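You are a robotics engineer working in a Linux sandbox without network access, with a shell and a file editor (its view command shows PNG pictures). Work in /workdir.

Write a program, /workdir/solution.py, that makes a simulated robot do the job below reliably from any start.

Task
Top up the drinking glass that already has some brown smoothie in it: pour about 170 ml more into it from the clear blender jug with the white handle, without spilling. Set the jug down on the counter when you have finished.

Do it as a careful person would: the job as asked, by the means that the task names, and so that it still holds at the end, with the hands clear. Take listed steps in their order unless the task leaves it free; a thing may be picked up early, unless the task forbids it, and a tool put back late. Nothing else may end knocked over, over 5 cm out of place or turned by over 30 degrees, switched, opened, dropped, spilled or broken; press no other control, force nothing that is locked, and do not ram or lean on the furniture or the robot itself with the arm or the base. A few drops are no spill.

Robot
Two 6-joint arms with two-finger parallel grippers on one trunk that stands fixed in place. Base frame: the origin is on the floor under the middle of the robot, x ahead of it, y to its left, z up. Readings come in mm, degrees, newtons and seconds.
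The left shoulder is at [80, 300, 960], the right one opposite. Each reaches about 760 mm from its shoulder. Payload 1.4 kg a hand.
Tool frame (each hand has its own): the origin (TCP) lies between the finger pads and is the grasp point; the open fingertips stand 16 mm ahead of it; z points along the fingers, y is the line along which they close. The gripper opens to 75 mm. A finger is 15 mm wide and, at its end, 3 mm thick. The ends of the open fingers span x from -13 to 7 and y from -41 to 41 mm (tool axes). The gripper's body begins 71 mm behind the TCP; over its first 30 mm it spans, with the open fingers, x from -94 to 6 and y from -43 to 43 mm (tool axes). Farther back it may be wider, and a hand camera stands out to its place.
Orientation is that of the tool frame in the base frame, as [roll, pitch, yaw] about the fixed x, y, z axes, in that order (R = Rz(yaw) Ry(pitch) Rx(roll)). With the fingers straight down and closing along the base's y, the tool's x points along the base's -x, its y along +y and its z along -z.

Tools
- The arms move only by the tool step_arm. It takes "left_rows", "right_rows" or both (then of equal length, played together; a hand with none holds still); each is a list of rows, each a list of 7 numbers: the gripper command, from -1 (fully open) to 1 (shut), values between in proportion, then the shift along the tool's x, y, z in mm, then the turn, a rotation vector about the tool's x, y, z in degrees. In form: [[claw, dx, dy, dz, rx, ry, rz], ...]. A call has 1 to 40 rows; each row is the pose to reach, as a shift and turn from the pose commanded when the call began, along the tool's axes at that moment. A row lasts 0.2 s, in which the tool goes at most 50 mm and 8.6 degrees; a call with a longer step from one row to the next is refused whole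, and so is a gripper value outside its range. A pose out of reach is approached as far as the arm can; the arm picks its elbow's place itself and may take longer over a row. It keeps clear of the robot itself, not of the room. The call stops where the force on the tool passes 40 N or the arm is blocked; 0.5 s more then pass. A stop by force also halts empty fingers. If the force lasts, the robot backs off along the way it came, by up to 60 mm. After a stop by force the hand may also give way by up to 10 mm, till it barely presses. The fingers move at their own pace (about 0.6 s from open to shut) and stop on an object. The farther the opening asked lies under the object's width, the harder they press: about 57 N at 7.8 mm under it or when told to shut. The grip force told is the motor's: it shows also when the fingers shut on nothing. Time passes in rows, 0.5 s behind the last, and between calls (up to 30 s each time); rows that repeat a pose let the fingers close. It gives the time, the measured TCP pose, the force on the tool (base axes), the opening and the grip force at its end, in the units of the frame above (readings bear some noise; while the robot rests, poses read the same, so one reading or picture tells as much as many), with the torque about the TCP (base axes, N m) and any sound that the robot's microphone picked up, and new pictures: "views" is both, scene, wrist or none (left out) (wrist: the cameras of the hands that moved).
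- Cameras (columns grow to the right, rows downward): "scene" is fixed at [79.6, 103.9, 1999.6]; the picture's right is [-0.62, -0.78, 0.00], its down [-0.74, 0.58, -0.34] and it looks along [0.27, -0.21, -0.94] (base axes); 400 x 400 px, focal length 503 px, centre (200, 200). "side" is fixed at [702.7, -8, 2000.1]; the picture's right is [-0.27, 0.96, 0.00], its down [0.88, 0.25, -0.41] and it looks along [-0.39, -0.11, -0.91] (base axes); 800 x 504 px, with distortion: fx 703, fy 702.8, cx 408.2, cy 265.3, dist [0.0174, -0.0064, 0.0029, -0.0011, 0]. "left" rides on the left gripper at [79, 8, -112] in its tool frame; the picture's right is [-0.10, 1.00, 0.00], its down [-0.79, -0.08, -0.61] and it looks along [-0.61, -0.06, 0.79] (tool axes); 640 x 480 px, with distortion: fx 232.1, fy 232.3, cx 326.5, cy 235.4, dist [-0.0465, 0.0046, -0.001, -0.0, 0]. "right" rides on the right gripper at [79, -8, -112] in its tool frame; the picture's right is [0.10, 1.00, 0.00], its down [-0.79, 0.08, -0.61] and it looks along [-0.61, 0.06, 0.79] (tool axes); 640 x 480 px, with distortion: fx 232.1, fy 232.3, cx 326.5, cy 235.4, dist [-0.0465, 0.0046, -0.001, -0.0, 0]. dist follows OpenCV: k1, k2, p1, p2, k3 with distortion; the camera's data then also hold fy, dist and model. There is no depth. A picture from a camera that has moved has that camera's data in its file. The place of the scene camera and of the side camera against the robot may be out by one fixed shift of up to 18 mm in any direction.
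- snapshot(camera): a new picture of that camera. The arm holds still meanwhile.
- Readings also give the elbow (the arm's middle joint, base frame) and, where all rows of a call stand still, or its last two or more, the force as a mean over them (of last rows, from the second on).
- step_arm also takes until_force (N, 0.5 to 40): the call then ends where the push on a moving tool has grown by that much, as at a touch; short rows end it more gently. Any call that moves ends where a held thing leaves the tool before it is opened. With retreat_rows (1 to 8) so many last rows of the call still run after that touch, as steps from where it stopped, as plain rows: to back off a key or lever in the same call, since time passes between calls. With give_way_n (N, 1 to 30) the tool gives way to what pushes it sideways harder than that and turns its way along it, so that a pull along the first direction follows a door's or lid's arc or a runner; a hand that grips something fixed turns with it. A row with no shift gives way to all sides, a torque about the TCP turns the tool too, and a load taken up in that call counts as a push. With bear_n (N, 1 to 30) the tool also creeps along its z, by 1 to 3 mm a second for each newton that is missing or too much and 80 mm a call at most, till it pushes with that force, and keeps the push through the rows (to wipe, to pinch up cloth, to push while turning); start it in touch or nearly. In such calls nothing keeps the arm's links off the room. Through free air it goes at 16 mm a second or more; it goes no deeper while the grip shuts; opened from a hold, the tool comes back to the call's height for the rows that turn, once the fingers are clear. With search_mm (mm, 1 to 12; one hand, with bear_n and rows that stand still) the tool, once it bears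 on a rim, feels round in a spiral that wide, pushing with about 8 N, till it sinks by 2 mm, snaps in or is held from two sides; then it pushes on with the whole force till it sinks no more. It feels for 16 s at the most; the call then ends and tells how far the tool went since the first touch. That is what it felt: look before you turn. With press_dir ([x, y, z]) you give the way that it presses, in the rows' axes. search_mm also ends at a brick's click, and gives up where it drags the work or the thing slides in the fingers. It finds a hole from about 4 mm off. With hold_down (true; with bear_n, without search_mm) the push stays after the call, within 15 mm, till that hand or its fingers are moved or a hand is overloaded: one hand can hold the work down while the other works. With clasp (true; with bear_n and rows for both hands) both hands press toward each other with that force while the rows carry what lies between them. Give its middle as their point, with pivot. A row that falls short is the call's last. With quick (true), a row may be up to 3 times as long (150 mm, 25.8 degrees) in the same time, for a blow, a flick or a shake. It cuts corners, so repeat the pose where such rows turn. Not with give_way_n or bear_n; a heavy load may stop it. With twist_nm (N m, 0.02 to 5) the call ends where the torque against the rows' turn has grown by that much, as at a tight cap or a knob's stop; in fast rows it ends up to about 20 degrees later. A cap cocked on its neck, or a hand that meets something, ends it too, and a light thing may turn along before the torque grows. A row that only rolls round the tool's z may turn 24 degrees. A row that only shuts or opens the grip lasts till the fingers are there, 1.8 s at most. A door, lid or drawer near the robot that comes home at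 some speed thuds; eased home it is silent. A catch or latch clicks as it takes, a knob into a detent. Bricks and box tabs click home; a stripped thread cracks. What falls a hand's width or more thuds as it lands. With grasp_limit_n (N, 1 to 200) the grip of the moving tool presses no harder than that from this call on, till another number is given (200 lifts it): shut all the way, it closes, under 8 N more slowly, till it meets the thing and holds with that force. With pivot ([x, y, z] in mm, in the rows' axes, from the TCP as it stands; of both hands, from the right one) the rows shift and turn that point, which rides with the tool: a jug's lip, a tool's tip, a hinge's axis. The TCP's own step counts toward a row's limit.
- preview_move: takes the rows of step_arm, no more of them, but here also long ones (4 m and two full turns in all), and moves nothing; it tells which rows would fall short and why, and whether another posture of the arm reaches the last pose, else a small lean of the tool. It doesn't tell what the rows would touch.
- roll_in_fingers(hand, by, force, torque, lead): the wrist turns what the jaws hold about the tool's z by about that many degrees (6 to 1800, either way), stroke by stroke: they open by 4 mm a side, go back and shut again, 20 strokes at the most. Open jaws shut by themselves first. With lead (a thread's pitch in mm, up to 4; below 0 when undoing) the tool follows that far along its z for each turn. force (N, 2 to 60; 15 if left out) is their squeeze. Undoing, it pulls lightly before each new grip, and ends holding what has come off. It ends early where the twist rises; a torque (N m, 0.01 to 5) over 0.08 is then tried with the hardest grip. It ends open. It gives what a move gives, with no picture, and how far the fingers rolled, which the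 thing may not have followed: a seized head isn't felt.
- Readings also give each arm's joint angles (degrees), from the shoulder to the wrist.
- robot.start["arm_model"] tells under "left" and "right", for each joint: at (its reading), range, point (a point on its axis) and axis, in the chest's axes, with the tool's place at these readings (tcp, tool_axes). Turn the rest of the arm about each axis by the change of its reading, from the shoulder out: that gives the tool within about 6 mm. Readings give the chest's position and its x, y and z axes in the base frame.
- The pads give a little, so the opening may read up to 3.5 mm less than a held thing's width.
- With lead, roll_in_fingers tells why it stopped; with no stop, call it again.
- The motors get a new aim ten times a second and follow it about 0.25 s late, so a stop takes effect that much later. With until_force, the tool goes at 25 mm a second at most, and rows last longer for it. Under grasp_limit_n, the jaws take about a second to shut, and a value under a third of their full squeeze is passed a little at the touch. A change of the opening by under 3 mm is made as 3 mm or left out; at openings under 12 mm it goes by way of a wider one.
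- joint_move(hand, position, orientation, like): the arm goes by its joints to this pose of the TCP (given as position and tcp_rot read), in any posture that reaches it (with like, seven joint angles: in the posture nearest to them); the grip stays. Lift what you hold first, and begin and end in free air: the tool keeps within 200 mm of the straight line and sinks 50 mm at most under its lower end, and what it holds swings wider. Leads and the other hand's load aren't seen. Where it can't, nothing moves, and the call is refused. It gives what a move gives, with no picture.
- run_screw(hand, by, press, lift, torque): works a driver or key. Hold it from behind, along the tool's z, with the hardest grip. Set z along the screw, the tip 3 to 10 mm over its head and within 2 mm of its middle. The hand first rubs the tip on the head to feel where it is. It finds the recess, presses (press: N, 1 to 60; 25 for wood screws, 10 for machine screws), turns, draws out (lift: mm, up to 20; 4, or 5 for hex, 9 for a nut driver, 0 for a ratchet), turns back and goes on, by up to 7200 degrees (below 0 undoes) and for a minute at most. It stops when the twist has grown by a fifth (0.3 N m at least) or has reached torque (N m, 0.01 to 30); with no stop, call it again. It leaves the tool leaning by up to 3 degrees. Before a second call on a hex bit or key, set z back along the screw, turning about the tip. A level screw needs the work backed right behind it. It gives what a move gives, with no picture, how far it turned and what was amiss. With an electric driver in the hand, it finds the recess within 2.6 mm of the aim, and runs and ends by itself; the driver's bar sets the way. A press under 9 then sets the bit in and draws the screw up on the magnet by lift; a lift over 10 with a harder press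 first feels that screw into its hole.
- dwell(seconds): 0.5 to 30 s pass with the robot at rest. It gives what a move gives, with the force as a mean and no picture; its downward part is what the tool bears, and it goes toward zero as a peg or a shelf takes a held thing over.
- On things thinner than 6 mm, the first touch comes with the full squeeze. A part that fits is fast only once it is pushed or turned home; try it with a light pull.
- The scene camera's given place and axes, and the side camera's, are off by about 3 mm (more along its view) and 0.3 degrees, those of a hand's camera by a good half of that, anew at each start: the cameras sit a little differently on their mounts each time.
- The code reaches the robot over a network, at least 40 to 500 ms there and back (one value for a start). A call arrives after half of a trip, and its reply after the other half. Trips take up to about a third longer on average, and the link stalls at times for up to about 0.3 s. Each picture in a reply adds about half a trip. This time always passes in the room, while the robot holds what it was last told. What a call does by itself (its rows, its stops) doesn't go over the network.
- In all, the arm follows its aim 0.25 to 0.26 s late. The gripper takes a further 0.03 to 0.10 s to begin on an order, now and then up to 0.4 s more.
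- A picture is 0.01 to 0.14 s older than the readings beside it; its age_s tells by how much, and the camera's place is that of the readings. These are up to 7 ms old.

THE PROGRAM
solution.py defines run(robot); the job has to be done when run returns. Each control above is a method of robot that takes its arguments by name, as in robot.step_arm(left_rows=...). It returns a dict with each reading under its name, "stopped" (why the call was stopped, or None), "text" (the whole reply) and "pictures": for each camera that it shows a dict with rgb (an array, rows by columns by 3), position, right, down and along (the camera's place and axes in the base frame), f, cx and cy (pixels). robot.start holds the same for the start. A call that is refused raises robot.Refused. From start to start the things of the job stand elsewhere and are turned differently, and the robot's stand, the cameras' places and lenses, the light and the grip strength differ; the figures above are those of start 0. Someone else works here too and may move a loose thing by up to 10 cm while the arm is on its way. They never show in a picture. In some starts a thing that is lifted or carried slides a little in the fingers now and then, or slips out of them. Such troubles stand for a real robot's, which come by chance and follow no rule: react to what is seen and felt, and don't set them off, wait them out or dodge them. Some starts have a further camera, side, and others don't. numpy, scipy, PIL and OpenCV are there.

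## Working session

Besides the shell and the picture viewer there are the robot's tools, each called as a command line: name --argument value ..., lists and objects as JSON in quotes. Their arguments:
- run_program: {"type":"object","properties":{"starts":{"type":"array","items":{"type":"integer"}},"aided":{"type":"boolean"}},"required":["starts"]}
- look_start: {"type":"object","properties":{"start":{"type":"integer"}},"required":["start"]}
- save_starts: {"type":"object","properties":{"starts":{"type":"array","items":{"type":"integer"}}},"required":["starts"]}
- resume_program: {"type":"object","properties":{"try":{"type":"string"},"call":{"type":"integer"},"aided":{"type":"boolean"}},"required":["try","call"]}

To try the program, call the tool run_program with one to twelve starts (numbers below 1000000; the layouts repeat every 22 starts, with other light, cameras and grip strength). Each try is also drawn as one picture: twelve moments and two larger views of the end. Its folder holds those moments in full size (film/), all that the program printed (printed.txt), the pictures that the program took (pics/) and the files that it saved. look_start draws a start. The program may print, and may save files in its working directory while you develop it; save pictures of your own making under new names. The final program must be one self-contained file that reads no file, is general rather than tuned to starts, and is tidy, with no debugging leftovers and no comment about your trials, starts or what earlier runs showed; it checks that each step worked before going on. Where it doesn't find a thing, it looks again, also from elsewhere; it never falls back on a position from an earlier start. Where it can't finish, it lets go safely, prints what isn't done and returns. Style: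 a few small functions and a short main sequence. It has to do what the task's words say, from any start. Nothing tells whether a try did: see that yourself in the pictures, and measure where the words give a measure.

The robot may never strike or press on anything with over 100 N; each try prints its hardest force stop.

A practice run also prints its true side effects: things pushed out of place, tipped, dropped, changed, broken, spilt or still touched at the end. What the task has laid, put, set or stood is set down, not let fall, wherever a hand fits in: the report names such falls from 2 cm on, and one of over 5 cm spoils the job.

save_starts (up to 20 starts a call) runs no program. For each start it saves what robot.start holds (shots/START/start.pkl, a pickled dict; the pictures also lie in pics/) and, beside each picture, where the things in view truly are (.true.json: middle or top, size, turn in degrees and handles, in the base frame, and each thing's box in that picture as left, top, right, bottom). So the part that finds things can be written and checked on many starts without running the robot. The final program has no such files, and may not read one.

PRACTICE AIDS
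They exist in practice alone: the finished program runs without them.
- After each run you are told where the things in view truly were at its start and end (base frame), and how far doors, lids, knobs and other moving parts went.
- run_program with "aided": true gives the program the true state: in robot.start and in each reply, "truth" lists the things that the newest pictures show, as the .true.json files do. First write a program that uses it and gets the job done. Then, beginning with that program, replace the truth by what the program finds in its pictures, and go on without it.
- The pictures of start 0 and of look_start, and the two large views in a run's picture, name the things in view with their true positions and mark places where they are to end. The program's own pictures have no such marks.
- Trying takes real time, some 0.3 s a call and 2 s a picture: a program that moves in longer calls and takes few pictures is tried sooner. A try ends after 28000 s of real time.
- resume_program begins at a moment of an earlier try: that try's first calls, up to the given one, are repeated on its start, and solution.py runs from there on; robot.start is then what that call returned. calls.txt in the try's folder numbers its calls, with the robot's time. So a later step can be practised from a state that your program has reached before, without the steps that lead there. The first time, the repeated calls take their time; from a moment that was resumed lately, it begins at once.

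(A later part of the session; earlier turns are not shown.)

```bash
cd /workdir; cat runs/023_start15/log.txt
```

```text
2.0 [ 0.4  0.2 -0.2  1.4  0.6 -0.9]
3.5 [ 0.5  0.1 -0.3 -1.1  1.2  1.1]
== 178 3 10 0
    shut grip shift [ 1.1 -2.7 -1.9] jug turn [ 0.2 -2.5  1.2] 0.46
   shut 18.3 yaw 85.0 tilt 1 [559.0, -157.0, 1063.0] 938.0 gap 17.1 lag 5 err [ 0.1 -1.8 -0.8]
    lift grip shift [ 0.9 -1.1 -1.9] jug turn [ 0.4 -1.6  2.4] 0.46
   lift 6.4 yaw 85.0 tilt 2 [560.0, -156.0, 1098.0] 971.0 gap 17.1 lag 118 err [0.3 0.1 1.7]
   yaw-35 2.0 yaw 48.0 tilt 2 [545.0, -154.0, 1089.0] 963.0 gap 17.1 lag 79 err [-0.  -2.3 -8.3]
   -36 1.2 yaw 47.0 tilt 2 [545.0, -154.0, 1093.0] 968.0 gap 17.1 lag 70 err [ 0.4 -2.  -0.8]
   -35 1.2 yaw 48.0 tilt 2 [547.0, -150.0, 1095.0] 970.0 gap 17.1 lag 71 err [2.3 0.5 0.3]
   level 3.5 yaw 82.0 tilt 1 [563.0, -155.0, 1083.0] 957.0 gap 17.1 lag 129 err [ 4.3  1.  -9.1]
    tilt grip shift [ 0.9 -2.1 -3.2] jug turn [ 0.7 -1.9  3.5] 0.38
   tilt 6.3 yaw 82.0 tilt 49 [569.0, -94.0, 1115.0] 955.0 gap 17.1 lag 80 err [ 0.7 -0.8  0.1]
    back grip shift [ 1.1 -0.3 -2.6] jug turn [ 0.9 -1.5  2.9] 0.46
   back 6.6 yaw 82.0 tilt 2 [564.0, -155.0, 1098.0] 970.0 gap 17.1 lag 127 err [1.8 1.2 4.8]
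   low 2.7 yaw 85.0 tilt 2 [553.0, -146.0, 1068.0] 942.0 gap 17.1 lag 130 err [ 0.2 -0.2  0.7]
   down 5.8 yaw 85.0 tilt 3 [554.0, -146.0, 1064.0] 936.0 gap 17.1 lag 4 err [ 1.1 -1.1  3.6]
   out 4.3 yaw 84.0 tilt 0 [559.0, -141.0, 1063.0] 940.0 gap 47.1 lag 6 err [3.2 0.3 5.1]
== 178 5 0 0
    shut grip shift [ 0.5 -4.8 -1.5] jug turn [ 3.3 -2.1  1.5] 0.43
   shut 12.6 yaw 83.0 tilt 3 [560.0, -146.0, 1064.0] 935.0 gap 16.2 lag 6 err [ 0.3 -5.4 -0.4]
    lift grip shift [ 0.4 -5.6 -2. ] jug turn [ 4.2 -1.4  0.7] 0.42
   lift 6.3 yaw 84.0 tilt 5 [562.0, -139.0, 1094.0] 961.0 gap 16.2 lag 140 err [ 2.  -1.7 -4.3]
   level 1.7 yaw 84.0 tilt 4 [566.0, -137.0, 1108.0] 977.0 gap 16.2 lag 125 err [-3.  -1.2 12. ]
    tilt grip shift [ 0.3 -6.8 -3.8] jug turn [ 2.8 -1.   0.2] 0.35
   tilt 6.1 yaw 84.0 tilt 48 [573.0, -76.0, 1116.0] 956.0 gap 16.2 lag 100 err [-1.8 -2.1  1. ]
    back grip shift [ 0.4 -5.4 -1.7] jug turn [ 4.6 -1.7  0.2] 0.42
   back 6.7 yaw 84.0 tilt 3 [568.0, -132.0, 1095.0] 966.0 gap 16.2 lag 138 err [ 0.6  1.4 -0.1]
   low 2.7 yaw 87.0 tilt 3 [550.0, -143.0, 1070.0] 941.0 gap 16.2 lag 136 err [0.1 0.9 0.7]
   down 5.8 yaw 87.0 tilt 4 [548.0, -144.0, 1065.0] 935.0 gap 16.2 lag 3 err [-1.6  1.6  2.5]
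   out 4.4 yaw 85.0 tilt 0 [554.0, -137.0, 1063.0] 940.0 gap 47.4 lag 5 err [ 2.5 -0.2  3.9]
== 178 0 20 0
    shut grip shift [ 2.4  1.  -1.5] jug turn [ 0.6 -2.8 -0.7] 0.41
   shut 13.7 yaw 84.0 tilt 2 [556.0, -139.0, 1063.0] 937.0 gap 17.1 lag 6 err [-0.4 -1.6 -0.8]
    lift grip shift [1.  3.1 0.3] jug turn [ 1.2 -2.8 -0.7] 0.43
   lift 6.4 yaw 84.0 tilt 3 [559.0, -137.0, 1100.0] 971.0 gap 17.1 lag 111 err [ 0.5 -1.2  3.1]
   level 1.6 yaw 84.0 tilt 1 [558.0, -140.0, 1095.0] 972.0 gap 17.1 lag 111 err [ 1.8 -1.9  2.4]
    tilt grip shift [ 0.3  4.9 -0.1] jug turn [ 3.6 -3.4 -1.8] 0.32
   tilt 6.7 yaw 90.0 tilt 54 [558.0, -77.0, 1076.0] 918.0 gap 17.1 lag 63 err [  7.9   4.3 -35.1]
    back grip shift [1.2 3.3 0.7] jug turn [ 1.6 -2.7 -0.7] 0.42
   back 6.8 yaw 84.0 tilt 0 [558.0, -135.0, 1098.0] 975.0 gap 17.1 lag 126 err [1.9 0.3 6.1]
   low 2.6 yaw 86.0 tilt 1 [553.0, -144.0, 1070.0] 946.0 gap 17.1 lag 125 err [0.9 0.8 2.6]
   down 5.8 yaw 86.0 tilt 1 [554.0, -145.0, 1064.0] 938.0 gap 17.1 lag 4 err [ 1.1 -0.2  3.4]
   out 4.3 yaw 86.0 tilt 0 [557.0, -143.0, 1063.0] 940.0 gap 47.1 lag 5 err [3.  0.2 3.7]
== 178 3 10 25
    shut grip shift [ 1.  -1.1  0.9] jug turn [ 2.6 -2.2  0.4] 0.36
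   shut 13.4 yaw 85.0 tilt 2 [558.0, -145.0, 1064.0] 937.0 gap 16.5 lag 4 err [ 2.7 -2.4  1.4]
    lift grip shift [ 2.1 -4.4  0.5] jug turn [ 4.6 -0.3  4.6] 0.39
   lift 6.3 yaw 88.0 tilt 6 [547.0, -141.0, 1096.0] 965.0 gap 16.5 lag 112 err [0.  1.3 2.7]
   level 1.6 yaw 85.0 tilt 3 [563.0, -146.0, 1093.0] 965.0 gap 16.5 lag 128 err [ 6.7 -1.3  0.8]
    tilt grip shift [ 2.3 -4.3  1.5] jug turn [ 8.1 -0.2  3.9] 0.34
   tilt 6.6 yaw 86.0 tilt 50 [558.0, -81.0, 1116.0] 956.0 gap 16.2 lag 87 err [-1.8 -1.9  3.2]
    back grip shift [ 3.7 -5.3  0.8] jug turn [ 6.8 -0.1  5.4] 0.37
   back 6.8 yaw 86.0 tilt 4 [554.0, -140.0, 1096.0] 966.0 gap 16.2 lag 126 err [0.2 2.  2.8]
   low 2.6 yaw 88.0 tilt 3 [549.0, -142.0, 1070.0] 943.0 gap 16.5 lag 126 err [0.4 1.6 3.5]
   down 5.9 yaw 88.0 tilt 2 [548.0, -142.0, 1064.0] 938.0 gap 16.2 lag 5 err [0.5 1.  5.1]
   out 4.3 yaw 89.0 tilt 0 [543.0, -139.0, 1063.0] 940.0 gap 47.4 lag 5 err [2.9 0.4 4.4]
== 178 3 10 -20
    shut grip shift [ 1.   7.7 -4.9] jug turn [-3.7  2.4 -3.1] 0.35
   shut 15.7 yaw 102.0 tilt 0 [552.0, -149.0, 1063.0] 940.0 gap 0.0 lag 4 err [ 2.7  1.3 -2.4]
    lift grip shift [5.5 6.3 1. ] jug turn [-2.7  5.2 -2.8] 0.04
   lift 6.7 yaw 102.0 tilt 0 [552.0, -149.0, 1063.0] 940.0 gap 0.0 lag 10 err [ 1.3  1.  34.1]
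   level 1.5 yaw 102.0 tilt 0 [552.0, -149.0, 1063.0] 940.0 gap 0.0 lag 11 err [ 5.7  5.3 13.4]
    tilt grip shift [4.2 7.2 0.6] jug turn [-3.   5.3 -3. ] 0.0
   tilt 6.4 yaw 102.0 tilt 0 [552.0, -149.0, 1063.0] 940.0 gap 0.0 lag 5 err [-2.1 -2.1  5.2]
    back grip shift [5.1 8.9 5.8] jug turn [-1.6  8.4 -3.4] 0.05
   back 6.8 yaw 102.0 tilt 0 [553.0, -149.0, 1063.0] 940.0 gap 0.0 lag 6 err [ 4.2  3.2 10.1]
   low 2.5 yaw 102.0 tilt 0 [553.0, -149.0, 1063.0] 940.0 gap 0.0 lag 4 err [1.5 1.6 1.5]
   down 5.9 yaw 102.0 tilt 0 [553.0, -149.0, 1063.0] 940.0 gap 0.0 lag 6 err [ 0.7 -0.1  5.9]
   out 4.4 yaw 102.0 tilt 0 [553.0, -149.0, 1063.0] 940.0 gap 46.8 lag 4 err [2.7 0.2 2.7]
```

```bash
cd /workdir && ls && cat mk.sh hdr.py && cat src/a_base.py src/b_cam.py
```

```text
S.py
dev.py
devs.py
e1.py
e2.py
e3.py
e4.py
e5.py
e6.py
fit1.py
fit2.py
grid.py
hdr.py
kin0.py
lib.py
mk.sh
mont.py
mont2.py
p1.py
p2.py
p3.py
p4.py
p5.py
p6.py
p7.py
p8.py
pics
reg.py
runs
shots
show.py
solution.py
src
start0
t1.py
t2.py
t3.py
t4.py
t5.py
t6.py
t7.py
tab.py
v
x1.py
x2.py
x3.py
x4.py
x5.py
x6.py
#!/bin/bash
# mk.sh extra.py -> solution.py ; always refreshes S.py (library only)
for f in src/[a-y]_*.py; do cat $f; echo; echo; done > S.py
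if [ -n "$1" ]; then cat S.py $1 > solution.py; fi
import builtins,functools,pickle
np.set_printoptions(precision=1,suppress=True,linewidth=200)
print=lambda *a:builtins.print(*a,file=open('log.txt','a'),flush=True)
def thing(r,name): return [t for t in r['truth'] if name in t['name']][0]
import cv2
import numpy as np
from scipy.interpolate import CubicSpline
from scipy.optimize import least_squares
from scipy.spatial.transform import Rotation

EX, EY, EZ = np.eye(3)
FORWARD = np.array([[0, 0, 1.0], [0, 1, 0], [-1, 0, 0]])
SIDE = {"left": 1, "right": -1}
LOW = np.array([-148, -88, 16, -88, 2, -118.0])
HIGH = np.array([173, 118, 175, 88, 178, 118.0])
STIFFNESS = np.array([80, 80, 80, 10, 10, 10.0])
WRIST = np.array([166.3, 0, -44])
COUNTER = 940.0


class GiveUp(Exception):
    """The job cannot go on."""


class Stopped(Exception):
    """An arm met something."""


def turn(axis, degrees):
    return cv2.Rodrigues(np.asarray(axis, float) * np.radians(degrees))[0]


def rotvec(R):
    return Rotation.from_matrix(R).as_rotvec(degrees=True)


def norm(v):
    return np.linalg.norm(v, axis=-1)


def unit(v):
    return v / norm(v)[..., None]


def bearing(v):
    return np.degrees(np.arctan2(v[1], v[0]))


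def heading(degrees):
    return np.array([np.cos(np.radians(degrees)), np.sin(np.radians(degrees)), 0])


def aim(yaw, pitch, roll=0):
    """Tool axes with the fingers pointing along yaw, dipped by pitch."""
    return turn(EZ, yaw) @ turn(EY, pitch) @ turn(EX, roll) @ FORWARD


def compose(a, b):
    """Pose b, given in the axes of pose a, in the axes that a is given in. A pose is (place, axes)."""
    return a[0] + a[1] @ b[0], a[1] @ b[1]


def undo(a):
    return -a[1].T @ a[0], a[1].T


def upright(x, y, yaw, lift=0.0):
    return np.array([x, y, COUNTER + lift]), turn(EZ, yaw)


def forward(side, q):
    """Tool place, tool axes, and shoulder, elbow and the two wrist points."""
    R = turn(EZ, -side * q[0])
    points = [np.array([60, 300.0 * side, 960]) + 20 * R[:, 0]]
    for angle, link in ((q[1], [0, 0, 264]), (q[2] - 90, [245, 0, 60]), (q[3], [74, 0, 0])):
        R = R @ turn(EY, angle)
        points.append(points[-1] + R @ link)
    R = R @ turn(EZ, side * (q[4] - 90)) @ turn(EX, -side * q[5])
    return points[-1] + R @ WRIST, R @ FORWARD, np.array(points)


def inverse(side, p, R):
    """Joint angles for a tool pose; the elbow comes out straight where it is too far."""
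    R = R @ FORWARD.T
    w = p - R @ WRIST - [60, 300.0 * side, 960]
    swing = np.arctan2(w[1], w[0])
    M = turn(EZ, -np.degrees(swing)) @ R
    pitch = np.arctan2(-M[2, 0], M[0, 0])
    r, z = np.hypot(w[0], w[1]) - 20 - 74 * np.cos(pitch), w[2] + 74 * np.sin(pitch)
    d, fore = np.hypot(r, z), np.hypot(245, 60)
    q2 = np.arctan2(r, z) - np.arccos(np.clip((264**2 + d**2 - fore**2) / (528 * d), -1, 1))
    q3 = np.arccos(np.clip((d**2 - 264**2 - fore**2) / (528 * fore), -1, 1)) + np.arctan2(60, 245)
    q5 = np.pi / 2 + side * np.arcsin(np.clip(M[1, 0], -1, 1))
    q6 = side * np.arctan2(M[1, 2], M[1, 1])
    return np.degrees([-side * swing, q2, q3, pitch - q2 - q3 + np.pi / 2, q5, q6])


def jacobian(side, q, point):
    """Motion of a point on the tool (mm) and turn of the tool for one radian at each joint."""
    _, R, points = forward(side, q)
    base = turn(EZ, -side * q[0])
    up = base @ turn(EY, q[1] + q[2] + q[3] - 90) @ EZ
    axes = np.array([-side * EZ, base[:, 1], base[:, 1], base[:, 1], side * up, -side * R[:, 2]])
    origins = np.vstack([[60, 300.0 * side, 960], points, points[3]])
    return np.hstack([np.cross(axes, point - origins), axes]).T


def slack(q):
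    """Degrees left to the nearest joint limit."""
    return min((q - LOW).min(), (HIGH - q).min())


def between(a, b, count):
    """Poses along the straight way from pose a (left out) to pose b."""
    spin = rotvec(b[1] @ a[1].T)
    return [(a[0] + (b[0] - a[0]) * t, turn(spin, t) @ a[1]) for t in np.arange(1, count + 1) / count]


def project(pic, points):
    d = np.asarray(points) - pic["position"]
    z = np.maximum(d @ pic["along"], 0.2 * norm(d))
    x, y = d @ pic["right"] / z, d @ pic["down"] / z
    k1, k2, p1, p2, k3 = pic.get("dist", np.zeros(5))
    r = x * x + y * y
    x, y = x * k + 2 * p1 * x * y + p2 * (r + 2 * x * x), y * k + p1 * (r + 2 * y * y) + 2 * p2 * x * y
    return np.stack([pic["cx"] + pic["f"] * x, pic["cy"] + pic.get("fy", pic["f"]) * y], -1)


def sample(image, uv):
    flat = uv.astype(np.float32).reshape(-1, uv.shape[-2], 2)
    out = cv2.remap(image, flat, None, cv2.INTER_LINEAR, borderMode=cv2.BORDER_REPLICATE)
    return out.reshape(uv.shape[:-1] + image.shape[2:])


def in_view(pic, uv):
    """Pixels that lie in the picture and, for a hand's camera, beside the gripper."""
    u, v = uv[..., 0], uv[..., 1]
    height, width = pic["rgb"].shape[:2]
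    ok = (u > 2) & (u < width - 3) & (v > 2) & (v < height - 3)
    return ok & (sample(pic["gripper"], uv) == 0) if "gripper" in pic else ok


def gripper_mask(pic, p, R, gap):
    mask = np.zeros(pic["rgb"].shape[:2], np.uint8)
    mask[296:, 140:510] = 255
    finger = np.array([(8, -1, 17), (-13, -1, 17), (8, 4, 17), (8, -1, -71), (8, 24, -62), (-60, -1, -40)])
    for sign in (1, -1):
        corners = p + (finger + [0, gap / 2, 0]) * [1, sign, 1] @ R.T
        cv2.fillConvexPoly(mask, cv2.convexHull(project(pic, corners).astype(np.int32)), 255)
    return cv2.dilate(mask, np.ones((7, 7), np.uint8))


def displaced(pic, error):
    R = turn(error[3:], 1)
    eye, (p, tool) = pic["position"] + error[:3], pic["tool"]
    axes = {k: R @ pic[k] for k in ("right", "down", "along")}
    return dict(pic, position=eye, tool=(eye + R @ (p - pic["position"]), R @ tool), **axes)


def blur(image, sigma):
    return cv2.GaussianBlur(image, (0, 0), sigma)


CELL = 1.5
MAP_CORNER = np.array([300.0, -600.0])
MAP = np.dstack([*np.mgrid[300:1050:CELL, -600:600:CELL], np.full((500, 800), COUNTER)])


def speckles(pic):
    """The counter's pattern as seen from above, and where the picture shows it well."""
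    uv, reach = project(pic, MAP), norm(MAP - pic["position"])
    ok = in_view(pic, uv) & (reach**2 < 7 * pic["f"] * (pic["position"][2] - COUNTER))
    flat = sample(np.log(cv2.cvtColor(pic["rgb"], cv2.COLOR_RGB2GRAY) + np.float32(10)), uv)
    flat = blur(flat, 1.3 if "gripper" in pic else 0.7) - blur(flat, 4)
    return flat / np.sqrt(blur(flat * flat, 6) + 1e-4) * ok, ok


def match_speckles(reference, pic, search, half=14):
    """Places on the counter as the picture has them, and as the reference has them."""
    flat, ok = speckles(pic)
    ok = cv2.erode((ok & reference[1]).astype(np.uint8), np.ones((2 * half - 3,) * 2, np.uint8))
    pairs = []
    for i, j in (np.argwhere(ok[half:-half:half, half:-half:half]) + 1) * half:
        i0, j0 = max(0, i - half - search), max(0, j - half - search)
        area = reference[0][i0:i + half + search + 1, j0:j + half + search + 1]
        c = cv2.matchTemplate(area, flat[i - half:i + half + 1, j - half:j + half + 1], cv2.TM_CCOEFF_NORMED)
        a, b = np.unravel_index(c.argmax(), c.shape)
        if c[a, b] > 0.4 and 0 < a < c.shape[0] - 1 and 0 < b < c.shape[1] - 1:
            pairs.append((i, j, i0 + half + a + peak(*c[a - 1:a + 2, b]), j0 + half + b + peak(*c[a, b - 1:b + 2])))
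    pairs = np.reshape(pairs, (-1, 2, 2)) * CELL + MAP_CORNER
    return pairs[:, 0], pairs[:, 1]


def peak(left, middle, right):
    return 0.5 * (left - right) / (left - 2 * middle + right - 1e-9)


def register(reference, pic, error):
    """How far a hand's camera truly lies from its reading, by the counter's pattern; None if unseen."""
    for search in (40, 10, 4):
        guess = displaced(pic, error)
        seen, true = match_speckles(reference, guess, search)
        if len(seen) < 12:
            return None
        _, good = cv2.findHomography(seen, true, cv2.RANSAC, 4 if search > 20 else 2.5, maxIters=4000)
        if good is None:
            return None
        good = good.ravel() > 0
        rays = (np.c_[seen, np.full(len(seen), COUNTER)] - guess["position"])[good] @ turn(error[3:], 1)

        def misfit(e, start=error):
            r, eye = rays @ turn(e[3:], 1).T, pic["position"] + e[:3]
            hits = (eye + r * (COUNTER - eye[2]) / r[:, 2:])[:, :2]
            return np.r_[(hits - true[good]).ravel(), (e - start) / [15, 15, 15, 5, 5, 5]]

        error = least_squares(misfit, error, loss="soft_l1").x
    return error if good.sum() >= 30 and norm(error[:3]) < 50 and norm(error[3:]) < 15 else None
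```

```bash
cd /workdir && cat src/c_arm.py src/d_plan.py
```

```text
class Arm:
    """One arm. Poses are true ones, in the scene camera's frame; joint angles are readings."""

    def __init__(self, robot, name):
        self.robot, self.name, self.side = robot, name, SIDE[name]
        self.read(robot.start)
        self.goal, self.command = self.q.copy(), self.q.copy()
        self.offsets, self.lean, self.shift = np.zeros(6), np.zeros(3), np.zeros(3)
        self.weight, self.centre, self.trim = 0.0, np.zeros(3), np.zeros(6)

    def read(self, reply):
        self.q = np.delete(reply[self.name + "_joint angles"], 2)
        self.gap = reply[self.name + "_finger_gap"]
        self.reply = reply

    def pose(self, q=None):
        p, R, _ = forward(self.side, (self.q if q is None else q) + self.offsets)
        return p + R @ self.lean + self.shift, R

    def joints(self, p, R):
        return inverse(self.side, p - R @ self.lean - self.shift, R) - self.offsets

    def sag(self, q):
        """Degrees that each joint gives for one newton of load."""
        p, R, _ = forward(self.side, q)
        return -np.degrees(jacobian(self.side, q, p + R @ self.centre)[2] / 1000 / STIFFNESS)

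    def go(self, goal, weight=None):
        """Go to these joint angles, aiming as much higher as the load pulls the arm down."""
        self.goal, self.weight = goal, self.weight if weight is None else weight
        self.command = np.clip(goal - self.weight * self.sag(goal) + self.trim, LOW + 1, HIGH - 1)
        p, R, _ = forward(self.side, self.command)
        angles = Rotation.from_matrix(R).as_euler("xyz", degrees=True)
        self.read(self.robot.joint_move(hand=self.name, position=p.tolist(), orientation=angles.tolist(),
                                        like=np.insert(self.command, 2, 0).tolist()))
        if self.reply["stopped"]:
            self.goal, self.weight, self.trim = self.q.copy(), 0.0, np.zeros(6)
            raise Stopped(f"the {self.name} arm was {self.reply['stopped']}")

    def line(self, p, R=None, step=40, weight=None, count=1):
        here = self.pose(self.goal)
        R = here[1] if R is None else R
        count = max(count, int(max(norm(p - here[0]), 3 * norm(rotvec(R @ here[1].T))) / step) + 1)
        weights = np.linspace(self.weight, self.weight if weight is None else weight, count + 1)[1:]
        for pose, load in zip(between(here, (p, R), count), weights):
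            self.go(self.joints(*pose), load)

    def settle(self, gain=0.8):
        self.trim = self.trim + gain * (self.goal - self.q)
        self.go(self.goal)

    def grip(self, claw):
        self.read(self.robot.step_arm(**{self.name + "_rows": [[claw, 0, 0, 0, 0, 0, 0]] * 5}))


class Sight:
    """Takes pictures and learns from them where the hands truly are."""

    def __init__(self, robot, arms):
        self.robot, self.arms, self.records = robot, arms, []
        self.reference = speckles(robot.start["pictures"]["scene"])
        self.model = np.zeros(21)
        for arm in arms:
            self.place(arm, robot.start["pictures"][arm.name])

    def predicted(self, model, side, q, eye):
        own = model[:9] if side > 0 else model[9:18]
        J = jacobian(side, q, eye)
        return np.r_[J[:3] @ np.radians(own[:6]) + forward(side, q)[1] @ own[6:] + model[18:], J[3:] @ own[:6]]

    def place(self, arm, pic, anew=True):
        """The picture with its camera where it truly is."""
        tool = forward(arm.side, arm.q)[:2]
        pic = dict(pic, tool=tool, gripper=gripper_mask(pic, *tool, arm.gap))
        guess = self.predicted(self.model, arm.side, arm.q, pic["position"])
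        for nod in (0, 3, -3, 6, -6) if anew else ():
            error = register(self.reference, pic, guess + np.r_[0, 0, 0, nod * pic["right"]])
            if error is not None:
                if not arm.weight:
                    self.records.append((arm.side, arm.q, pic["position"], error))
                    self.learn()
                return dict(displaced(pic, error), placed=True)
        return dict(displaced(pic, guess), placed=False)

    def learn(self):
        spread = np.r_[([1.5] * 3 + [2.5] * 3 + [4] * 3) * 2, [10] * 3]

        def misfit(model):
            errors = [(self.predicted(model, *r[:3]) - r[3]) / [1.5, 1.5, 1.5, 0.3, 0.3, 0.3] for r in self.records]
            return np.r_[np.ravel(errors), model / spread]

        self.model = least_squares(misfit, self.model, loss="soft_l1").x
        for arm in self.arms:
            own = self.model[:9] if arm.side > 0 else self.model[9:18]
            arm.offsets, arm.lean, arm.shift = own[:6], own[6:], self.model[18:]

    def look(self, arm, anew=True):
        reply = self.robot.snapshot(camera=arm.name)
        return self.place(arm, reply["pictures"][arm.name], anew)


HAND_BALLS = np.array([[-3, 32, 4, 14], [-3, -32, 4, 14], [-22, 28, -32, 28], [-22, -28, -32, 28],
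                       [-18, 22, -85, 32], [-18, -22, -85, 32], [-70, 22, -85, 32], [-70, -22, -85, 32],
                       [-44, 0, -125, 42], [-44, 0, -170, 58], [85, 0, -118, 24], [40, 0, -118, 14]], float)
GLASS_TOP, GLASS_RADIUS = COUNTER + 114, 42.0
JUG_HEIGHT = 245.0


def balls(arm, q):
    """The arm as balls: x, y, z, radius."""
    p, R = arm.pose(q)
    _, elbow, wrist, _ = forward(arm.side, q)[2]
    links = np.linspace(elbow, wrist, 5)
    return np.vstack([np.c_[p + HAND_BALLS[:, :3] @ R.T, HAND_BALLS[:, 3]], np.c_[links, [50, 42, 42, 42, 50]]])


def glass_post(glass):
    return [(*glass[:2], GLASS_RADIUS + 2, GLASS_TOP)]


def jug_posts(jug):
    top, spout = COUNTER + JUG_HEIGHT, heading(jug[2])[:2]
    return [(*(jug[:2] + 5 * spout), 71, top), (*(jug[:2] - 95 * spout), 35, top)]


def clearance(body, posts, other=None):
    """Least room between these balls and the upright things, the low things and the other arm."""
    x, y, z, r = body.T
    room = [(np.hypot(np.maximum(320 - x, 0), np.maximum(z - COUNTER - 45, 0)) - r).min()]
    for px, py, radius, top in posts:
        room.append((np.hypot(np.maximum(np.hypot(x - px, y - py) - radius, 0), np.maximum(z - top, 0)) - r).min())
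    if other is not None:
        room.append((norm(body[:, None, :3] - other[:, :3]) - r[:, None] - other[:, 3]).min() - 15)
    return min(room)


def route(arm, target, posts, other):
    """Corners of a free way through joint space."""
    start = arm.goal
    need = min(25, *(clearance(balls(arm, q), posts, other) - 3 for q in (start, target)))

    def free(a, b):
        steps = np.linspace(a, b, int(abs(b - a).max() / 3) + 2)[1:]
        return all(clearance(balls(arm, q), posts, other) > need for q in steps)

    if free(start, target):
        return [target]
    random = np.random.default_rng(0)
    for attempt in range(600):
        shares = (0.5,) if attempt < 150 else (0.15, 0.85)
        away = np.array([0, -20, -15, 0, 0, 0]) + random.normal(0, [10, 15, 15, 15, 15, 5]) * min(2, 0.5 + attempt / 60)
        corners = [np.clip(start + (target - start) * s + away, LOW + 5, HIGH - 5) for s in shares] + [target]
        if all(free(a, b) for a, b in zip([start] + corners, corners)):
            return corners
    raise GiveUp(f"no free way for the {arm.name} arm")


def travel(arm, target, posts, other):
    for corner in route(arm, target, posts, balls(other, other.q)):
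        arm.go(corner)


def rest_pose(arm):
    """Drawn back from the counter, looking over it."""
    return inverse(arm.side, np.array([240, 345.0 * arm.side, 1120]), aim(-12 * arm.side, 28))


def camera_at(arm, eye, R):
    return arm.joints(eye - R @ [79, 8 * arm.side, -112], R)
```

```bash
cd /workdir && cat src/e_see.py x3.py devs.py p7.py p8.py
```

```text
HANDLE_KNOTS = np.array([(-67, 230), (-82, 232), (-96.5, 228), (-107, 216), (-113.4, 200), (-115.2, 180), (-113, 160.5),
                         (-108.2, 141), (-101.7, 123), (-92, 107), (-79, 95), (-60, 85)])
HANDLE_CURVE = CubicSpline(np.arange(12), np.insert(HANDLE_KNOTS, 1, 0, axis=1))
HANDLE, HANDLE_WAY = HANDLE_CURVE(np.arange(0.5, 10.6, 0.5)), unit(HANDLE_CURVE(np.arange(0.5, 10.6, 0.5), 1))
JUG_SHAPE = (45.3, 49.3, 0.064)
GLASS_SHAPE = (7.3, 30.0, 0.09)


def radius(shape, z):
    """Inner radius of a vessel; shape is its floor's height, the radius there and the wall's slope."""
    return shape[1] + shape[2] * (z - shape[0])


def ring(angles, r, z):
    """Points on a level circle, and its way there."""
    c, s = np.cos(angles), np.sin(angles)
    return np.stack(np.broadcast_arrays(r * c, r * s, z, -s, c, 0), -1)


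def column_outline(eye, shape, level):
    """Outline of the smoothie in an upright vessel: sides, floor, and the surface's near and far edge."""
    facing = np.arctan2(eye[1], eye[0])
    half = np.arccos(min(radius(shape, level) / np.hypot(*eye[:2]), 0.7))
    z, fan = np.tile(np.linspace(shape[0] + 4, level - 4, 6), 2), np.linspace(-0.8, 0.8, 9)
    sides = ring(facing + np.repeat([half, -half], 6), radius(shape, z), z)
    sides[:, 3:] = EZ
    return np.vstack([sides, ring(facing + fan * half, shape[1], shape[0]),
                      ring(facing + fan * half, radius(shape, level), level),
                      ring(facing + np.pi + fan * (np.pi - half), radius(shape, level), level)])


def handle_outline(eye):
    out = unit(np.cross(HANDLE_WAY, HANDLE - eye))
    out = out * np.hypot(7 * norm(out[:, ::2]), 10 * out[:, 1])[:, None]
    return np.vstack([np.c_[HANDLE + out, HANDLE_WAY], np.c_[HANDLE - out, HANDLE_WAY]])


def jug_outline(eye, level):
    return np.vstack([handle_outline(eye), column_outline(eye, JUG_SHAPE, level)])


def glass_outline(eye, level):
    rim = ring(np.arange(14) * np.pi / 7 + np.arctan2(eye[1], eye[0]), GLASS_RADIUS, GLASS_TOP - COUNTER)
    return np.vstack([column_outline(eye, GLASS_SHAPE, level), rim])


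def colours(pic):
    """Brightness and redness, on a log scale."""
    if "colours" not in pic:
        image = blur(np.log(pic["rgb"] + np.float32(8)), 0.7)
        pic["colours"] = np.dstack([image.mean(2), 1.5 * (image[..., 0] - image[..., 2])])
    return pic["colours"]


def draw(pic, outline, pose, level):
    """Pixels of an outline, and its way there."""
    p, R = pose
    lines = outline((pic["position"] - p) @ R, level)
    uv = project(pic, p + lines[:, :3] @ R.T)
    return uv, project(pic, p + (lines[:, :3] + lines[:, 3:]) @ R.T) - uv


def edges(pic, uv, way, reach):
    """Edge strength across an outline, at steps of half a pixel out to reach pixels; and the way across."""
    across, steps = unit(way)[:, ::-1] * [1, -1], np.arange(-2 * reach - 2, 2 * reach + 3) / 2
    along = np.linspace(-4.5, 4.5, 7)[:, None, None] * way[:, None, None]
    spots = uv[:, None, None] + along + steps[:, None] * across[:, None, None]
    band = sample(colours(pic), spots).mean(1)
    strength = np.tanh(norm(band[:, 4:] - band[:, :-4]) / 0.15)
    seen = in_view(pic, spots[:, 3, 2:-2])
    usual = (strength * seen).sum(1, keepdims=True) / (seen.sum(1, keepdims=True) + 1e-6)
    return (strength - usual) * seen, across


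def fit(pics, outline, pose, level, spread, pivot=np.zeros(3), reach=40):
    """Lay an outline on the pictures' edges. Spread: likely change of place, turn about pivot, and level."""
    def state(x):
        R = turn(x[3:6], 1)
        return compose(pose, (x[:3] + pivot - R @ pivot, R)), level + x[6]

    random, x, spread = np.random.default_rng(0), np.zeros(7), np.array(spread) + 1e-4
    for scale in (1, 0.4, 0.15):
        tables, slopes = [], []
        for pic in pics:
            uv, way = draw(pic, outline, *state(x))
            table, across = edges(pic, uv, way, reach)
            moved = np.array([draw(pic, outline, *state(x + d))[0] for d in 0.1 * np.eye(7)])
            tables.append(table)
            slopes.append(20 * ((moved - uv) * across).sum(2))
        table, slope = np.vstack(tables), np.hstack(slopes)
        step, cover = np.zeros(7), np.diag(spread * scale) ** 2
        for soft in (6 * scale, 4 * scale, 3 * scale, 2 * scale, 1 * scale, 0.1):
            tries = random.multivariate_normal(step, cover, 800)
            spots = np.dstack(np.broadcast_arrays(tries @ slope + 2 * reach, np.arange(len(table))))
            scores = sample(cv2.GaussianBlur(table, (25, 1), soft), spots).sum(1)
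            best = tries[np.argsort((((x + tries) / spread) ** 2).sum(1) / 4 - scores)[:30]]
            step, cover = best.mean(0), 1.5 * np.cov(best.T) + 0.03 * cover
        x = x + step
    return (*state(x), scores.max() / max(20, table.any(1).sum()))


def brownness(pic):
    """How much darker and redder than the counter each pixel is, from 0 to 1."""
    near = MAP[100:330:5, 150:650:5]
    uv = project(pic, near)
    good = in_view(pic, uv) & (norm(near - pic["position"]) < 3.2 * (pic["position"][2] - COUNTER))
    light, red = np.moveaxis(colours(pic) - np.median(sample(blur(colours(pic), 2), uv)[good], 0), -1, 0)
    return np.clip(red / 0.3, 0, 1) * np.clip((-light - 0.1) / 0.4, 0, 1)


def column_map(pics, shape, level):
    """For places on the counter, how well a brown column there fits all the pictures."""
    places, total, count = MAP[50:350:4, 100:700:4], 0, 0.3
    r, middle = radius(shape, level), places + EZ * (shape[0] + level) / 2
    for pic in pics:
        brown = blur(brownness(pic), 1)
        view = unit(middle - pic["position"])
        right = unit(np.cross(view, EZ))
        up = np.cross(right, view)
        up = up * ((level - shape[0]) / 2 * up[..., 2:] + r * abs(view[..., 2:]))

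        def mean(spots):
            return np.mean([sample(brown, project(pic, middle + a * r * right + b * up)) for a, b in spots], 0)

        inside = mean([(a, b) for a in (-0.75, -0.3, 0.3, 0.75) for b in (-0.5, 0, 0.5)])
        outside = mean([(1.35, 0), (-1.35, 0), (1.3, -0.6), (-1.3, -0.6), (0.5, -1.5), (-0.5, -1.5)])
        seen = in_view(pic, project(pic, middle))
        total, count = total + seen * np.log(0.15 + inside * (1 - outside) ** 2), count + seen
    return places, np.exp((total + 0.3 * np.log(0.15)) / count) * (count > 2)


def handle_scores(pics, p):
    """For each way that the spout may point, how well the handle's outline meets edges."""
    yaws, scores = np.arange(0, 360, 3), np.zeros(120)
    for i, yaw in enumerate(yaws):
        for pic in pics:
            table = edges(pic, *draw(pic, lambda eye, _: handle_outline(eye), (p, turn(EZ, yaw)), 0), 8)[0]
            scores[i] += table[:, 14:19].max(1).mean()
    return yaws, scores


def find_things(pics):
    """The jug's pose and level, and the glass's; None where the pictures do not show both well."""
    places, scores = column_map(pics, JUG_SHAPE, 102)
    jug = (places[np.unravel_index(scores.argmax(), scores.shape)], np.eye(3))
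    jug, level, _ = fit(pics, lambda eye, z: column_outline(eye, JUG_SHAPE, z), jug, 102, [15, 15, 0, 0, 0, 0, 8])
    yaws, scores = handle_scores(pics, jug[0])
    jug, level, good = fit(pics, jug_outline, (jug[0], turn(EZ, yaws[scores.argmax()])), level, [5, 5, 0, 0, 0, 4, 4])
    places, scores = column_map(pics, GLASS_SHAPE, 40)
    scores[norm(places - jug[0]) < 100] = 0
    glass = (places[np.unravel_index(scores.argmax(), scores.shape)], np.eye(3))
    glass, depth, fair = fit(pics, glass_outline, glass, 40, [10, 10, 0, 0, 0, 0, 8])
    return jug, level, glass[0], depth, good, fair
import builtins,functools,pickle
np.set_printoptions(precision=1,suppress=True,linewidth=200)
print=lambda *a:builtins.print(*a,file=open('log.txt','a'),flush=True)
def thing(r,name): return [t for t in r['truth'] if name in t['name']][0]
def run(robot):
    L,A=Arm(robot,'left'),Arm(robot,'right');S=Sight(robot,(L,A));rec=[]
    for a,o in ((L,A),(A,L)):
        if a.q[2]>105: a.line(a.pose()[0]+[-30,0,130])
        travel(a,rest_pose(a),[],o);print(a.reply['t'],a.q-a.goal)
    pics=[S.look(L),S.look(A),robot.snapshot(camera='scene')['pictures']['scene']]
    jug,level,glass,depth,*sc=find_things(pics);home=jug;last=[0]
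    def truth(tag):
        t=thing(robot.snapshot(camera='scene'),'jug');P=forward(-1,A.q);C=forward(-1,A.command)
        print('  ',tag,round(A.reply['t']-last[0],1),'yaw',t['yaw'],'tilt',t['tilt'],t['centre'],t['foot_top_z'][0],'gap',A.gap,'lag',round(norm(P[0]-C[0])),'err',A.pose()[0]-A.pose(A.goal)[0]);last[0]=A.reply['t']
    def ho(eye,l): return np.vstack([handle_outline(eye),column_outline(eye,JUG_SHAPE,l)[:21]])
    first=True
    for z,deep,pitch,skew in PARAMS:
        print('==',z,deep,pitch,skew)
        G=np.array([np.interp(z,HANDLE_KNOTS[:4:-1,1],HANDLE_KNOTS[:4:-1,0]),0,z]);R=aim(-(90-skew),pitch);grip=(G+deep*R[:,2],R)
        A.grip(-0.25)
        for back in (75,45):
            p,R=compose(jug,grip)
            if first: travel(A,A.joints(p-back*R[:,2],R),jug_posts(np.r_[jug[0][:2],bearing(jug[1][:,0])]),L);first=False
            else: A.line(p-back*R[:,2],R)
            A.settle();pic=S.look(A,False)
            jug,lv,sc=fit([pic],jug_outline,jug,level,[6,6,4,1,1,3,1],G)
        A.line(*compose(jug,grip),step=20);A.settle()
        def inhand(tag,grip,spread=[5,5,5,3,3,3,0]):
            pic=S.look(A,False);j,lv,sc=fit([pic],ho,compose(pic['tool'],undo(grip)),level,spread,G)
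            g=compose(undo(j),pic['tool']);rec.append((tag,pic,j,lv))
            print('   ',tag,'grip shift',g[0]-G,'jug turn',rotvec(grip0[1]@g[1].T),round(sc,2));return g
        grip0=grip;A.grip(1);grip=inhand('shut',grip);truth('shut')
        p,R=A.pose(A.goal);A.centre=compose(undo(grip),(np.array([0,0,95.]),np.eye(3)))[0]
        A.line(p+[0,0,5],count=3,weight=9);A.line(p+[0,0,35],count=2,weight=10.3)
        A.settle();grip=inhand('lift',grip);truth('lift')
        yaw=bearing(jug[1][:,0])
        def pose(t,d=0):
            R=turn(EZ,yaw+d)@turn(EY,t);return compose((jug[0]+[0,0,35+60*np.sin(np.radians(t))]+heading(yaw)*-60*np.sin(np.radians(t)),R),grip)
        if first is False and len(rec)<3:
            A.line(*pose(0,-35),step=200);truth('yaw-35');A.line(*pose(0,-36));truth('-36');A.line(*pose(0,-35));truth('-35')
        A.line(*pose(0));truth('level')
        for t in np.arange(10,51,10): A.go(A.joints(*pose(t)))
        A.settle();g2=inhand('tilt',grip);truth('tilt')
        for t in np.arange(40,-1,-10): A.go(A.joints(*pose(t)))
        A.settle();grip=inhand('back',grip);truth('back')
        jug=upright(*home[0][:2],bearing(home[1][:,0]))
        p,R=compose(jug,grip)
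        A.line(p+[0,0,12],R);A.settle();truth('low')
        A.line(p,R,step=5);A.trim*=0
        A.line(p,R,count=3,weight=0);truth('down')
        A.grip(-0.25);A.line(p-75*R[:,2],R);truth('out')
    pickle.dump(rec,open('rec.pkl','wb'))
PARAMS=[(178,3,10,0),(178,5,0,0),(178,0,20,0),(178,3,10,25),(178,3,10,-20)]
from S import *
import pickle,time
np.set_printoptions(precision=1,suppress=True,linewidth=200)
ST=[0,1,3,4,5,6,7,8,9,11,13,16]
def load12(s):
    r=pickle.load(open(f'runs/012_start{s}/rec.pkl','rb'))
    for k,p in r.items():
        if isinstance(p,dict) and 'hand' in p:
            side=SIDE[p['hand']];A=np.array([p['right'],p['down'],p['along']]).T
            B=np.array([[-0.1*side,1,0],[-0.79,-0.08*side,-0.61],[-0.61,-0.06*side,0.79]]).T
            R=A@np.linalg.inv(B);p['tool']=(p['position']-R@[79,8*side,-112],R);p['gripper']=gripper_mask(p,p['position']-R@[79,8*side,-112],R,75)
    return r
def overlay(pic,outline,pose,level,size=130,up=110):
    p,R=pose;uv,_=draw(pic,outline,pose,level);c=project(pic,p+up*R[:,2]);h=size*pic['f']/norm(pic['position']-p-up*EZ)
    k=180/h;M=np.array([[k,0,180-k*c[0]],[0,k,180-k*c[1]]])
    im=cv2.warpAffine(pic['rgb'][...,::-1],M,(360,360),flags=cv2.INTER_CUBIC)
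    for q in uv@M[:,:2].T+M[:,2]: cv2.circle(im,tuple(np.round(q*8).astype(int).clip(-9999,9999).tolist()),8,(0,0,255),-1,cv2.LINE_AA,3)
    return im
def sheet(rows,f='v/a.png'):
    n=max(len(r) for r in rows)
    cv2.imwrite(f,np.vstack([np.hstack(r+[0*r[0]]*(n-len(r))) for r in rows]))

def full(pic,outline,pose,level,k=1,rows=340):
    uv,_=draw(pic,outline,pose,level);im=cv2.resize(pic['rgb'][:rows,:,::-1],None,fx=k,fy=k,interpolation=cv2.INTER_CUBIC)
    for q in (uv+.5)*k-.5: cv2.circle(im,tuple(np.round(q*8).astype(int).clip(-99999,99999).tolist()),8,(0,0,255),-1,cv2.LINE_AA,3)
    return im
from devs import *
import sys
rec=pickle.load(open(sys.argv[1]+'/rec.pkl','rb'))[int(sys.argv[2]):int(sys.argv[3])]
ims=[full(p,jug_outline,j,l) for t,p,j,l in rec]
sheet([ims[i:i+3] for i in range(0,len(ims),3)])
from devs import *
import json
LIP=np.array([75,0,245.])
def grip_of(side,pitch): 
    R=aim(-90*side,pitch);return np.array([-115.2,0,178])+3*R[:,2],R
def pour_pose(g,b,t):
    R=turn(EZ,b)@turn(EY,t);c,s=np.cos(np.radians(t)),np.sin(np.radians(t))
    lip=np.r_[g[:2],max(GLASS_TOP+30,COUNTER+30+245*c-17*s)]-heading(b)*(15+max(0,30-t)*1.5)
    return lip-R@LIP,R
def lag(side,pose,grip,t,w=10.3):
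    q=inverse(side,*compose(pose,grip));com=pose[0]+pose[1]@[0.2*t,0,95+0.3*t]
    c=q+w*np.degrees(jacobian(side,q,com)[2]/1000/STIFFNESS)
    P,C=forward(side,q),forward(side,c)
    return min(slack(q),slack(c)),norm(P[0]-C[0]),norm(rotvec(P[1]@C[1].T))
if __name__=='__main__':
  for s in range(22):
    T=json.load(open(f'shots/{s}/pics/000_scene.true.json'))['things']
    g=np.array([t for t in T if 'patterned' in t['name']][0]['centre']);o=f'{s:2d} {g[:2]}'
    for pitch in (20,32):
      for arm in (1,-1):
        for side in (1,-1):
            best=(999,0,0)
            for b in range(0,360,10):
                r=np.array([lag(arm,pour_pose(g,b,t),grip_of(side,pitch),t,10.5 if t<70 else 9) for t in (0,20,40,60,78)])
                if r[:,0].min()>4: best=min(best,(round(r[:,1].max()),round(r[:,2].max()),b))
            o+=f" {'LR'[arm<0]}{'+-'[side<0]}{best[0]:4d},{best[1]:2d}@{best[2]:3d}"
      o+=' |'
    print(o)
```

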